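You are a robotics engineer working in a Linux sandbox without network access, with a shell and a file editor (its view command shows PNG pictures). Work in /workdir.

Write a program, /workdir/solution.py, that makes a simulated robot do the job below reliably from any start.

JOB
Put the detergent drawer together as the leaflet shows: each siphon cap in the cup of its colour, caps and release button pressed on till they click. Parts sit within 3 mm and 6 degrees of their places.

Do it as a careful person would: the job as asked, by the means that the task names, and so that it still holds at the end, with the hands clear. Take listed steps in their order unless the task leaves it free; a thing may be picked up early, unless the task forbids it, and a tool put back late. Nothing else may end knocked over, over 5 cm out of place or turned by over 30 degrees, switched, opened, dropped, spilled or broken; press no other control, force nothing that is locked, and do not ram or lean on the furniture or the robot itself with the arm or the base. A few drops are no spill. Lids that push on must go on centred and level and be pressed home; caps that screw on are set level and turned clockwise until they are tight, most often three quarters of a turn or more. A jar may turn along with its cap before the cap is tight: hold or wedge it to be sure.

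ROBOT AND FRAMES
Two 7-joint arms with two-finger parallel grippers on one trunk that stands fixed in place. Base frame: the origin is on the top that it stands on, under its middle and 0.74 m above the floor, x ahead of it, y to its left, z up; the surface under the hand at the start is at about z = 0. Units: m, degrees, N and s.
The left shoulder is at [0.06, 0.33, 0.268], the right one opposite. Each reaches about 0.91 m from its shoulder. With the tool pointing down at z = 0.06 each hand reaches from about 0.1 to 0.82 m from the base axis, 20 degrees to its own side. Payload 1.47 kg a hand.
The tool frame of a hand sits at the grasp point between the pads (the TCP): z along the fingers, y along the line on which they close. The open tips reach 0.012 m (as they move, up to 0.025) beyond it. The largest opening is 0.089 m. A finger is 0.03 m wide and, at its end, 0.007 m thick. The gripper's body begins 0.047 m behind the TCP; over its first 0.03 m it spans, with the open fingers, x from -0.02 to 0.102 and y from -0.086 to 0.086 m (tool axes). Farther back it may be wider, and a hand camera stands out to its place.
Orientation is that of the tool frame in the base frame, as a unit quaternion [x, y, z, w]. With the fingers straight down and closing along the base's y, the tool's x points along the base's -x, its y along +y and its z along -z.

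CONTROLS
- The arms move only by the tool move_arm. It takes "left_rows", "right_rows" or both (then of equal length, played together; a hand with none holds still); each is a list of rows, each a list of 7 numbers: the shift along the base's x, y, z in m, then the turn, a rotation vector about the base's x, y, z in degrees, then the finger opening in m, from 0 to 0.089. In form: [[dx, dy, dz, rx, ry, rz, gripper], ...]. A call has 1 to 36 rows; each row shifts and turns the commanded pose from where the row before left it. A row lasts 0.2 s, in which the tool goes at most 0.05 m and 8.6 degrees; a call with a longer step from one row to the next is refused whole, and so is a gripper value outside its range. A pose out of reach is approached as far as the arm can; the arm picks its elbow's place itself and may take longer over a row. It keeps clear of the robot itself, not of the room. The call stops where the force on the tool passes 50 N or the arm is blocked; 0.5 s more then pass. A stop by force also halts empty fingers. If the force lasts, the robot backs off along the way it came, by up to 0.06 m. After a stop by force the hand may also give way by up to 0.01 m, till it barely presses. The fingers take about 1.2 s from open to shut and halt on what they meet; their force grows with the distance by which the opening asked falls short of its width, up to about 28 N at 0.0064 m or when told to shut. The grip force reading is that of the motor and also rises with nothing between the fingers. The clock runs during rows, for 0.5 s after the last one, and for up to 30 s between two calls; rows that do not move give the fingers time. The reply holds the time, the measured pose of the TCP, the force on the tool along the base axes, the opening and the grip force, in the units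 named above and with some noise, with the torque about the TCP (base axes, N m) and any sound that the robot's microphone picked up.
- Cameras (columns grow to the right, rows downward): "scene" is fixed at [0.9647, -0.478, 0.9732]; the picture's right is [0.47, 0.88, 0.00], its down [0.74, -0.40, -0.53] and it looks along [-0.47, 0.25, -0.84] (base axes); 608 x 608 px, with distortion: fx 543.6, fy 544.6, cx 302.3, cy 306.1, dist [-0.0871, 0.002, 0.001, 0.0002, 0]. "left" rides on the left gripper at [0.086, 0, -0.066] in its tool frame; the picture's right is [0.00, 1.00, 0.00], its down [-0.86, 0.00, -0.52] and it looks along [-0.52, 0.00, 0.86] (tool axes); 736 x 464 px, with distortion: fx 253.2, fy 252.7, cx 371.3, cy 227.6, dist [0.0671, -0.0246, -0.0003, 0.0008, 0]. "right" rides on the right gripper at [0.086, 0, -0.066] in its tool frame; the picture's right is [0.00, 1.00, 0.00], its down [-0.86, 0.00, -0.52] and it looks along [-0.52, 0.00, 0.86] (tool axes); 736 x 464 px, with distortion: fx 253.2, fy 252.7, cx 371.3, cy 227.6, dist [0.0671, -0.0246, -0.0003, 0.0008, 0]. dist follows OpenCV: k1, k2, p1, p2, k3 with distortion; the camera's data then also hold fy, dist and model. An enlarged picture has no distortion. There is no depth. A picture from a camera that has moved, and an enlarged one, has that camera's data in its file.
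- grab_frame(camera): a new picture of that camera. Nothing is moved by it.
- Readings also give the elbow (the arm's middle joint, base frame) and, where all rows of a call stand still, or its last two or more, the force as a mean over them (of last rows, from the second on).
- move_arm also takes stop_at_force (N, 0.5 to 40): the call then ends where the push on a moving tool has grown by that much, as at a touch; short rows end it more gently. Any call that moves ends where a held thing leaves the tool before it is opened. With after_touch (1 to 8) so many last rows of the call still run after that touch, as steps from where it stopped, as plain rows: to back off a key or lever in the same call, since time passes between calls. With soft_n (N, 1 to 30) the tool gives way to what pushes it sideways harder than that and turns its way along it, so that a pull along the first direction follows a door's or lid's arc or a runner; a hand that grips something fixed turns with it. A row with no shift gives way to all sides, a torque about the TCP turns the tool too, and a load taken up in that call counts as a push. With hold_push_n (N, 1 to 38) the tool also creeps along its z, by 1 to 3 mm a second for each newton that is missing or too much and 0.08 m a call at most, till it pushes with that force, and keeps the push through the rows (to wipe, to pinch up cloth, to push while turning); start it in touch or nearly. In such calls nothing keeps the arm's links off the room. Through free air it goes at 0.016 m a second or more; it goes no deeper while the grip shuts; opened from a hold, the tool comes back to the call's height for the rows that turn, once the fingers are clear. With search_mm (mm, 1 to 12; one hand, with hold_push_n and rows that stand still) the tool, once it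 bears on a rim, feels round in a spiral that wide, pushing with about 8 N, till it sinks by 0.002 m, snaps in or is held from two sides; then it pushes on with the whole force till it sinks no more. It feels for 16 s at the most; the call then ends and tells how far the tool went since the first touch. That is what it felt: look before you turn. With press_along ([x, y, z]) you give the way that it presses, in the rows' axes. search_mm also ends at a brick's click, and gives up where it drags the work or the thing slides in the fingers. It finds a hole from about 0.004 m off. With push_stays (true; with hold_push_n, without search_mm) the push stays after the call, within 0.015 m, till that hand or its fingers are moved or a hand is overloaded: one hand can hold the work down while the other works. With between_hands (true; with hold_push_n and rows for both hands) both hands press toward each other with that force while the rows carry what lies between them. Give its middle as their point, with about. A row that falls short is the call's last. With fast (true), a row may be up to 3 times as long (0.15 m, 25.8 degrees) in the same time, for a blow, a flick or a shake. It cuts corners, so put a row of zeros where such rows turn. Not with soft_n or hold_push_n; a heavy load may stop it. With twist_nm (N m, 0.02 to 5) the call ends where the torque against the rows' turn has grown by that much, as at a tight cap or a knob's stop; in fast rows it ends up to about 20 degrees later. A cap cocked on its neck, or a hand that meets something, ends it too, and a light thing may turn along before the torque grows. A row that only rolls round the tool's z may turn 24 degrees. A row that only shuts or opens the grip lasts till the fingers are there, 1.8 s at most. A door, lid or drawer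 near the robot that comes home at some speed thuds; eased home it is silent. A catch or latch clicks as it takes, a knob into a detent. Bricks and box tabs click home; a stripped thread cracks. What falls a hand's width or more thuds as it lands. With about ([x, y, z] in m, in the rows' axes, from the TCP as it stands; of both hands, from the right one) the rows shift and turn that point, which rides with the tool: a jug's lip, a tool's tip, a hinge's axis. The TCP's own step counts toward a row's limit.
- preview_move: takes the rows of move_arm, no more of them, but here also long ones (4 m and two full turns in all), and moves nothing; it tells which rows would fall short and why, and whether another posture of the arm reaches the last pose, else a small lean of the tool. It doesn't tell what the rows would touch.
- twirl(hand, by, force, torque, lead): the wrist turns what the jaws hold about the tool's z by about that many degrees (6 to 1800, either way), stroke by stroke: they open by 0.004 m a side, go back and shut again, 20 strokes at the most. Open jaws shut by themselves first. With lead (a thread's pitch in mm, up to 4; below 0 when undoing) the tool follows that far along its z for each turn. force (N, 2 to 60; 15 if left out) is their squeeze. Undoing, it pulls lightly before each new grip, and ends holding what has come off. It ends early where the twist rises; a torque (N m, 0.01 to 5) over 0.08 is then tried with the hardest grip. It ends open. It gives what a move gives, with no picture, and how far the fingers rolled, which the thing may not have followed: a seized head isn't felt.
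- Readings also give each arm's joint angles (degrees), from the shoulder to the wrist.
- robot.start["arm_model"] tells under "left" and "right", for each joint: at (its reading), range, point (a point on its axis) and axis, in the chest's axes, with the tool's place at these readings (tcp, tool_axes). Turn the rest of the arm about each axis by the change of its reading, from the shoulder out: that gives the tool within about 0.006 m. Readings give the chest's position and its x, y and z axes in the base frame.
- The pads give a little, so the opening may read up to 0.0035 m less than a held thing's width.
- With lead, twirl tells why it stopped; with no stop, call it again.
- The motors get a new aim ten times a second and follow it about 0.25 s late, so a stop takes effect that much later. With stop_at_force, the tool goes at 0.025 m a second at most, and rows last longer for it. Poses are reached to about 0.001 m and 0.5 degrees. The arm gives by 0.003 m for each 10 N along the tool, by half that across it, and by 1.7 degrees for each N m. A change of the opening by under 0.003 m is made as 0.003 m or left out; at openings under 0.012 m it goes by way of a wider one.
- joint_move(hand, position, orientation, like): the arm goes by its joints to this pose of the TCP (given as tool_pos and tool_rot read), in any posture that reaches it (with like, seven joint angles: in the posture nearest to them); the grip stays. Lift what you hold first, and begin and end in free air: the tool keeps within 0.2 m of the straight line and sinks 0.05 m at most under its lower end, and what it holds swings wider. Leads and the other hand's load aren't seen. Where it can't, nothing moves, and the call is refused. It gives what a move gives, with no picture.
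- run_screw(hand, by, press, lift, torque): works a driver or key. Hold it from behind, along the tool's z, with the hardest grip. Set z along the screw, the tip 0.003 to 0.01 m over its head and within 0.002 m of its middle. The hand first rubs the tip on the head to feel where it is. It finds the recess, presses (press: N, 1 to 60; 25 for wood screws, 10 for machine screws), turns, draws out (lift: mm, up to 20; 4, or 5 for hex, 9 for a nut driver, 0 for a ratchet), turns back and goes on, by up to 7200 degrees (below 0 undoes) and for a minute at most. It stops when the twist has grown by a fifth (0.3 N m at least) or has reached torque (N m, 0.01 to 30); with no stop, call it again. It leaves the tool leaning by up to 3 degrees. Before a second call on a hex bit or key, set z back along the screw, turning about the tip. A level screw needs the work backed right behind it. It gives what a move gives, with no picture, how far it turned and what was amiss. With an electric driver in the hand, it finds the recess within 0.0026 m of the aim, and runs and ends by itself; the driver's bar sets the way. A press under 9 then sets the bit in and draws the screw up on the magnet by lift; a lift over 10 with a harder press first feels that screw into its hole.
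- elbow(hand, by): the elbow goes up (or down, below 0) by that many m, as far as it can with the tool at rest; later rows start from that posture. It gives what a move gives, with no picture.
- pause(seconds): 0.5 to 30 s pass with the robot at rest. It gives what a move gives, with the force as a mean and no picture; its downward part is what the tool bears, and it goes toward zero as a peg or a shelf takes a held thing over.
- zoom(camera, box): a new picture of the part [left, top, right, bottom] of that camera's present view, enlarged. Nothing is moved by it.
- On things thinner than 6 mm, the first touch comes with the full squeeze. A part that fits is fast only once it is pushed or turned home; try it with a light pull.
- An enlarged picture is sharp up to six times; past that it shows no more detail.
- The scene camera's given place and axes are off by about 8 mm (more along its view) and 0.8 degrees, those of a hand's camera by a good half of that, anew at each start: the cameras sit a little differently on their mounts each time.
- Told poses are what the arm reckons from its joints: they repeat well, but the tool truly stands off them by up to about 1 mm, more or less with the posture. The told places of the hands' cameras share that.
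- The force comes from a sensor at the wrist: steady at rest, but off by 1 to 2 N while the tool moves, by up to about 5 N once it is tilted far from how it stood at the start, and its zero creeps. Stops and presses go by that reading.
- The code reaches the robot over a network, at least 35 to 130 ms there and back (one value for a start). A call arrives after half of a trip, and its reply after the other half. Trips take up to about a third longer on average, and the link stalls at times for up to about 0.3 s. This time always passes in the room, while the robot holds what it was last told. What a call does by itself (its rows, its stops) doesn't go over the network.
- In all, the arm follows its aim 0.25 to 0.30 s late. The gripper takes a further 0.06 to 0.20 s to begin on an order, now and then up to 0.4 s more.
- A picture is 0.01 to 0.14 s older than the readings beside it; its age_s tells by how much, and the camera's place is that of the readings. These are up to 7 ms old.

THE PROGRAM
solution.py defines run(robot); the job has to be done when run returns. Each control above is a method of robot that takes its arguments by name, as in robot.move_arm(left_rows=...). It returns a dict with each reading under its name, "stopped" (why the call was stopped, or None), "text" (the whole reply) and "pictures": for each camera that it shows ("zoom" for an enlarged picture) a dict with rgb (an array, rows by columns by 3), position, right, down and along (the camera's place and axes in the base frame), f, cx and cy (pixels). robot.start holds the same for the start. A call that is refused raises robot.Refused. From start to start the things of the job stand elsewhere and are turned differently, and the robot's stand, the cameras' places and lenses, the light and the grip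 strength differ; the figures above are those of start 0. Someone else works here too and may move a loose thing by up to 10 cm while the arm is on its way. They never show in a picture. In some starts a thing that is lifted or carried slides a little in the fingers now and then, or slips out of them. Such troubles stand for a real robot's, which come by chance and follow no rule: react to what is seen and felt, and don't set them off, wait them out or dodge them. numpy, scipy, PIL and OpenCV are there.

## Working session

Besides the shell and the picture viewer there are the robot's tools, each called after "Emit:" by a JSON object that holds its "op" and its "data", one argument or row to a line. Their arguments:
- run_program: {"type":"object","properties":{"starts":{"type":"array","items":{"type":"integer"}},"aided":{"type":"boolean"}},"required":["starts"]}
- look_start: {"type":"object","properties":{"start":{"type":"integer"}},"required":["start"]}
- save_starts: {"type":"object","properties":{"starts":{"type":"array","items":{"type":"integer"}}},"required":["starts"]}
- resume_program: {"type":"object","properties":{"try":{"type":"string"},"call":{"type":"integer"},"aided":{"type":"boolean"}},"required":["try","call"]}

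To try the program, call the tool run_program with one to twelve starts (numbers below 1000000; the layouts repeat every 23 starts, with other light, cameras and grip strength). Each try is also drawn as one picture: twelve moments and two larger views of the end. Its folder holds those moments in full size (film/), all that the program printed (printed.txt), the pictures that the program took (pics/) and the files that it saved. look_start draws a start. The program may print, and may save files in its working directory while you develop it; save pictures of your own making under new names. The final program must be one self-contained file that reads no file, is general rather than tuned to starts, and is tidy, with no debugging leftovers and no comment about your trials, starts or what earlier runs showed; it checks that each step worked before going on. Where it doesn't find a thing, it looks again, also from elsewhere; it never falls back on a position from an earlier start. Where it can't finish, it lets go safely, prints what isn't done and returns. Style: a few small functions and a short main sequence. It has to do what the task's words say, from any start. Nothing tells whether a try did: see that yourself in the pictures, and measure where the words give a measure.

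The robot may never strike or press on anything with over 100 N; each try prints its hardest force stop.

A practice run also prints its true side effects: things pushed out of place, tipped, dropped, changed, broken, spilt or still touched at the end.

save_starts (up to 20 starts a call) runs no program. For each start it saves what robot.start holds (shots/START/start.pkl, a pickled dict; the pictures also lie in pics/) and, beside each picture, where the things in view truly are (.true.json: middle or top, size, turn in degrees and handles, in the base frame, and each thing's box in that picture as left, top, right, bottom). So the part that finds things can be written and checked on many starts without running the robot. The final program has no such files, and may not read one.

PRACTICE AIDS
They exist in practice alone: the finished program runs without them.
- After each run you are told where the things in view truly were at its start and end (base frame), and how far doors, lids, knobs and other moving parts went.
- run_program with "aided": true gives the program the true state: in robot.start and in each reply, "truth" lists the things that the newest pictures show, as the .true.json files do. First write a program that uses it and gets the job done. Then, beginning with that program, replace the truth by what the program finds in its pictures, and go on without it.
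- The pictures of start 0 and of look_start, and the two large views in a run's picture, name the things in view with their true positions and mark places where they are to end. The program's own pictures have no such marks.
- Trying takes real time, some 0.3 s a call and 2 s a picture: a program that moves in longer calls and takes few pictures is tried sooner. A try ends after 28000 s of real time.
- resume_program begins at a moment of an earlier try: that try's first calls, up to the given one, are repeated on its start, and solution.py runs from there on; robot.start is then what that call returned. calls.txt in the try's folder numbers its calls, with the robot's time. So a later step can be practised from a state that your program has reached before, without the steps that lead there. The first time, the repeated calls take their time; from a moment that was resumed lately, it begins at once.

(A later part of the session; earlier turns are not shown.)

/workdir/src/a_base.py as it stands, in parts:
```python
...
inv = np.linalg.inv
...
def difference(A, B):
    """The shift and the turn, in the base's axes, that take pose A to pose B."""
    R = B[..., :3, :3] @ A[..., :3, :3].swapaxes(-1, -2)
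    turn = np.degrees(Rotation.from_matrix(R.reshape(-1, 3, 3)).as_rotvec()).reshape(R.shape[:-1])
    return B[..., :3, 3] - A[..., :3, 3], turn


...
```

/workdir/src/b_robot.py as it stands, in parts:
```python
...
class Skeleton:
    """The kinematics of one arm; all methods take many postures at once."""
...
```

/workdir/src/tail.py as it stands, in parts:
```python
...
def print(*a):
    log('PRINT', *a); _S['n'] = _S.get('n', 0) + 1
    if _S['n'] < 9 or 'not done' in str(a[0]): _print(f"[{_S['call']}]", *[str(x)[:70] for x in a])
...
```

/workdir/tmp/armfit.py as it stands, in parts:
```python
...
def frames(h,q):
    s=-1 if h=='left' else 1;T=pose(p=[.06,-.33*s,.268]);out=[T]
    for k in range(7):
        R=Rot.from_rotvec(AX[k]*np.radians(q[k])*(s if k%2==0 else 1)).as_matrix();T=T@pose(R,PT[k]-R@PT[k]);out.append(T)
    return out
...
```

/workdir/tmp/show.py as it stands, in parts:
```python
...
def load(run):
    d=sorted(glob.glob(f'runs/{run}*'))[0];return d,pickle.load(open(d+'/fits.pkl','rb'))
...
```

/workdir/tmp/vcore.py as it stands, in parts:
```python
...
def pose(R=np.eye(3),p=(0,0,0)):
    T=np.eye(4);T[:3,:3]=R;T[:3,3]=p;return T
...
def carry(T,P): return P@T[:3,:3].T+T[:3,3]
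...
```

Emit:
{"op": "run_program", "data": {
  "starts": [246,231],
  "aided": true
}}

```text
start 246: the program ran to its end; ended at 439 s after 160 calls; force stops 0; side effects: none; picture: runs/039_start246/film.png
truly, at the start (base frame, m): detergent drawer middle [0.379, 0.34, 0.023], turned -44.0 degrees; drawer divider middle [0.207, 0.023, 0.036], turned -116.0 degrees; liquid flap middle [0.167, 0.042, 0.035], turned -26.0 degrees; softener cup middle [0.181, 0.225, 0.016], turned 55.0 degrees; bleach cup middle [0.395, 0.155, 0.016], turned -89.0 degrees; cup cover middle [0.455, 0.582, 0.009], turned 180.0 degrees; drawer front middle [0.585, 0.48, 0.029], turned -167.0 degrees; blue siphon cap middle [0.295, 0.246, 0.008], turned -156.0 degrees; green siphon cap middle [0.29, 0.158, 0.008], turned -145.0 degrees; release button middle [0.508, 0.426, 0.009], turned 57.0 degrees; leaflet middle [0.534, 0.048, 0.133], turned -133.0 degrees; slotted block middle [0.187, 0.032, 0.01], turned -116.0 degrees
truly, at the end (base frame, m): detergent drawer middle [0.379, 0.34, 0.023], turned -45.0 degrees; drawer divider middle [0.207, 0.023, 0.036], turned -116.0 degrees; liquid flap middle [0.167, 0.042, 0.035], turned -26.0 degrees; softener cup middle [0.181, 0.225, 0.016], turned 55.0 degrees; bleach cup middle [0.395, 0.155, 0.016], turned -89.0 degrees; cup cover middle [0.455, 0.582, 0.009], turned 180.0 degrees; drawer front middle [0.585, 0.48, 0.029], turned -167.0 degrees; blue siphon cap middle [0.3, 0.278, 0.008], turned 58.0 degrees; green siphon cap middle [0.29, 0.158, 0.008], turned -145.0 degrees; release button middle [0.474, 0.351, 0.009], turned 120.0 degrees; leaflet middle [0.534, 0.048, 0.133], turned -133.0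 degrees
clock 438.9 calls 160 pics 51 cpu 183 wall 1630

start 231: the program ran to its end; ended at 473 s after 174 calls; force stops 0; side effects: none; picture: runs/039_start231/film.png
truly, at the start (base frame, m): detergent drawer middle [0.332, 0.354, 0.023], turned 135.0 degrees; drawer divider middle [0.25, 0.097, 0.036], turned -133.0 degrees; liquid flap middle [0.218, 0.127, 0.035], turned -43.0 degrees; softener cup middle [0.276, -0.012, 0.016], turned 54.0 degrees; bleach cup middle [0.407, 0.178, 0.016], turned -135.0 degrees; cup cover middle [0.467, 0.538, 0.009], turned 42.0 degrees; drawer front middle [0.539, 0.44, 0.029], turned -46.0 degrees; blue siphon cap middle [0.292, 0.221, 0.008], turned 167.0 degrees; release button middle [0.438, 0.234, 0.009], turned -33.0 degrees; leaflet middle [0.633, 0.183, 0.133], turned -132.0 degrees; slotted block middle [0.234, 0.112, 0.01], turned -133.0 degrees
truly, at the end (base frame, m): detergent drawer middle [0.332, 0.354, 0.023], turned 135.0 degrees; drawer divider middle [0.25, 0.097, 0.036], turned -133.0 degrees; liquid flap middle [0.218, 0.127, 0.035], turned -43.0 degrees; softener cup middle [0.276, -0.012, 0.016], turned 54.0 degrees; bleach cup middle [0.407, 0.178, 0.016], turned -135.0 degrees; cup cover middle [0.467, 0.538, 0.009], turned 42.0 degrees; drawer front middle [0.539, 0.44, 0.029], turned -46.0 degrees; blue siphon cap middle [0.3, 0.26, 0.008], turned -100.0 degrees; green siphon cap middle [0.032, 0.16, 0.008], turned 82.0 degrees; release button middle [0.421, 0.258, 0.009], turned 63.0 degrees; leaflet middle [0.633, 0.183, 0.133], turned -132.0 degrees; slotted block middle [0.234, 0.112, 0.01], turned -133.0 degrees
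clock 472.1 calls 174 pics 54 cpu 197 wall 1713
```

```bash
cd /workdir && for r in 246 231; do W=150 tmp/lg 039_start$r | grep "TEST\|MOVED\|PICKCOST\|PLAN\|saf.*stopped\|Error\|PRINT"; done
```

```text
[40 61 242] TEST shift [14.4 39.8 0.]
[45 76 294] mv l n15 d[14.2 40. 0.6] r[0.1 -0. -0.1] o0.0 saf=4 -> p [293. 244.2 29.1] F [0.1 -0.3 0.4] w0.0 g19.9 stopped in row 14 (left hand): forc
[53 91 357] MOVED blue cap [8.8 18.8 -0.] gap 24.9 axis [0.76, 0.65, -0.0]
[53 91 358] TEST shift [19. 19. 0.]
[58 118 459] mv l n10 d[18.9 19.4 -0.4] r[-0.2 0. -0.2] o0.0 saf=4 -> p [291. 247.6 33.8] F [0.4 -0.8 0.6] w0.0 g21.5 stopped in row 5 (left hand): fo
[66 131 514] MOVED blue cap [1.3 1.3 -0.3] gap 23.1 axis [0.77, 0.64, -0.0]
[66 131 515] TEST shift [17.7 17.8 0.]
[79 171 638] MOVED blue cap [9.4 9.6 0.2] gap 12.3 axis [0.92, 0.4, 0.0]
[79 171 638] PICKCOST 29.086985359849173
[79 171 647] PLAN (np.float64(20.0), array([-26., 15., 0.]))
[92 220 826] MOVED blue cap [-21.7 15.6 -0.6] gap 21.6 axis [0.98, 0.22, 0.0]
[92 220 827] PICKCOST 29.071318552935097
[92 220 840] PLAN (np.float64(20.0), array([15., -26., 0.]))
[97 261 962] mv l n10 d[14.8 -25.5 0.9] r[0.3 -0.2 0.3] o0.0 saf=4 -> p [283.5 303.6 32.8] F [0.6 -0.5 0.4] w0.0 g21.8 stopped in row 9 (left hand): f
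[105 274 1038] MOVED blue cap [6.9 -13.9 0.3] gap 24.9 axis [0.98, 0.22, -0.0]
[105 274 1039] PICKCOST 28.772412874642143
[107 290 1099] TEST shift [-23.8 -65.8 0.]
[120 322 1226] MOVED button [-17.8 -60.5 -0.8] gap 19.1 axis [-0.43, 0.9, -0.03]
[120 322 1226] TEST shift [-14.9 -15. 0.]
[133 360 1351] MOVED button [-14. -11.8 -0.1] gap 0.8 axis [0.24, -0.97, -0.03]
[133 360 1351] PICKCOST 18.69662380769729
[133 360 1354] PLAN (np.float64(20.0), array([-15., 26., 0.]))
[146 400 1500] MOVED button [-19.9 14. 0.4] gap -2.5 axis [0.22, -0.98, -0.0]
[146 400 1501] PICKCOST 18.679990811040476
[146 400 1503] PLAN (np.float64(40.0), array([26., -15., 0.]))
[160 439 1630] MOVED button [17. -16.7 -0.3] gap -3.0 axis [-0.25, -0.97, -0.01]
[160 439 1630] PICKCOST 32.59173221130943
[41 64 249] TEST shift [8.1 43.7 0.]
[54 92 369] MOVED blue cap [6.8 36.1 0.2] gap 11.8 axis [-0.82, -0.57, 0.0]
[54 92 369] TEST shift [9.8 9.7 0.]
[67 132 508] MOVED blue cap [-0.2 0.1 -0.4] gap 11.6 axis [-0.82, -0.57, 0.0]
[67 132 509] TEST shift [9.7 9.6 0.]
[80 173 631] MOVED blue cap [0.9 3.1 0.] gap 8.8 axis [-0.82, -0.57, 0.01]
[80 173 631] PICKCOST 20.788682070813252
[80 173 640] PLAN (np.float64(20.0), array([-29. , 7.8, 0.]))
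[93 221 814] MOVED blue cap [-0.1 -0.1 0.3] gap 8.8 axis [-0.82, -0.57, 0.0]
[93 221 815] PICKCOST 20.935228335867254
[93 221 823] PLAN (np.float64(40.0), array([-29. , 7.8, 0.]))
[107 271 987] MOVED blue cap [-0. -0.1 0.1] gap 8.8 axis [-0.82, -0.57, 0.01]
[107 271 988] PICKCOST 20.85535615582018
[109 289 1045] TEST shift [-39.6 14.7 0.]
[122 317 1178] MOVED button [-30.4 4.2 -0.4] gap 15.6 axis [0.89, 0.45, 0.0]
[122 317 1179] TEST shift [-12.4 12.5 0.]
[135 356 1306] MOVED button [-7.4 8.4 0.4] gap 4.8 axis [0.95, 0.32, 0.0]
[135 356 1307] TEST shift [-4.8 4.9 0.]
[148 390 1435] MOVED button [0.1 0.2 0.1] gap 4.5 axis [0.95, 0.32, 0.0]
[148 390 1435] PICKCOST 26.348219415237278
[148 390 1439] PLAN (np.float64(20.0), array([29. , 7.8, 0.]))
[161 432 1582] MOVED button [18.2 8.8 -0.2] gap 10.8 axis [0.95, 0.31, -0.0]
[161 432 1582] PICKCOST 26.03006012834912
[161 432 1587] PLAN (np.float64(0.0), array([21.2, 21.2, 0.]))
[166 460 1652] mv l n10 d[21.1 21.3 -0.1] r[-0. -0.1 0.2] o0.0 saf=4 -> p [403.6 245.5 31.7] F [-0.2 0.2 -0.1] w0.0 g22.5 stopped in row 7 (left hand)
[174 472 1713] MOVED button [2. 3.2 -0.1] gap 9.5 axis [0.95, 0.32, -0.0]
[174 472 1713] PICKCOST 26.160092755363088
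```

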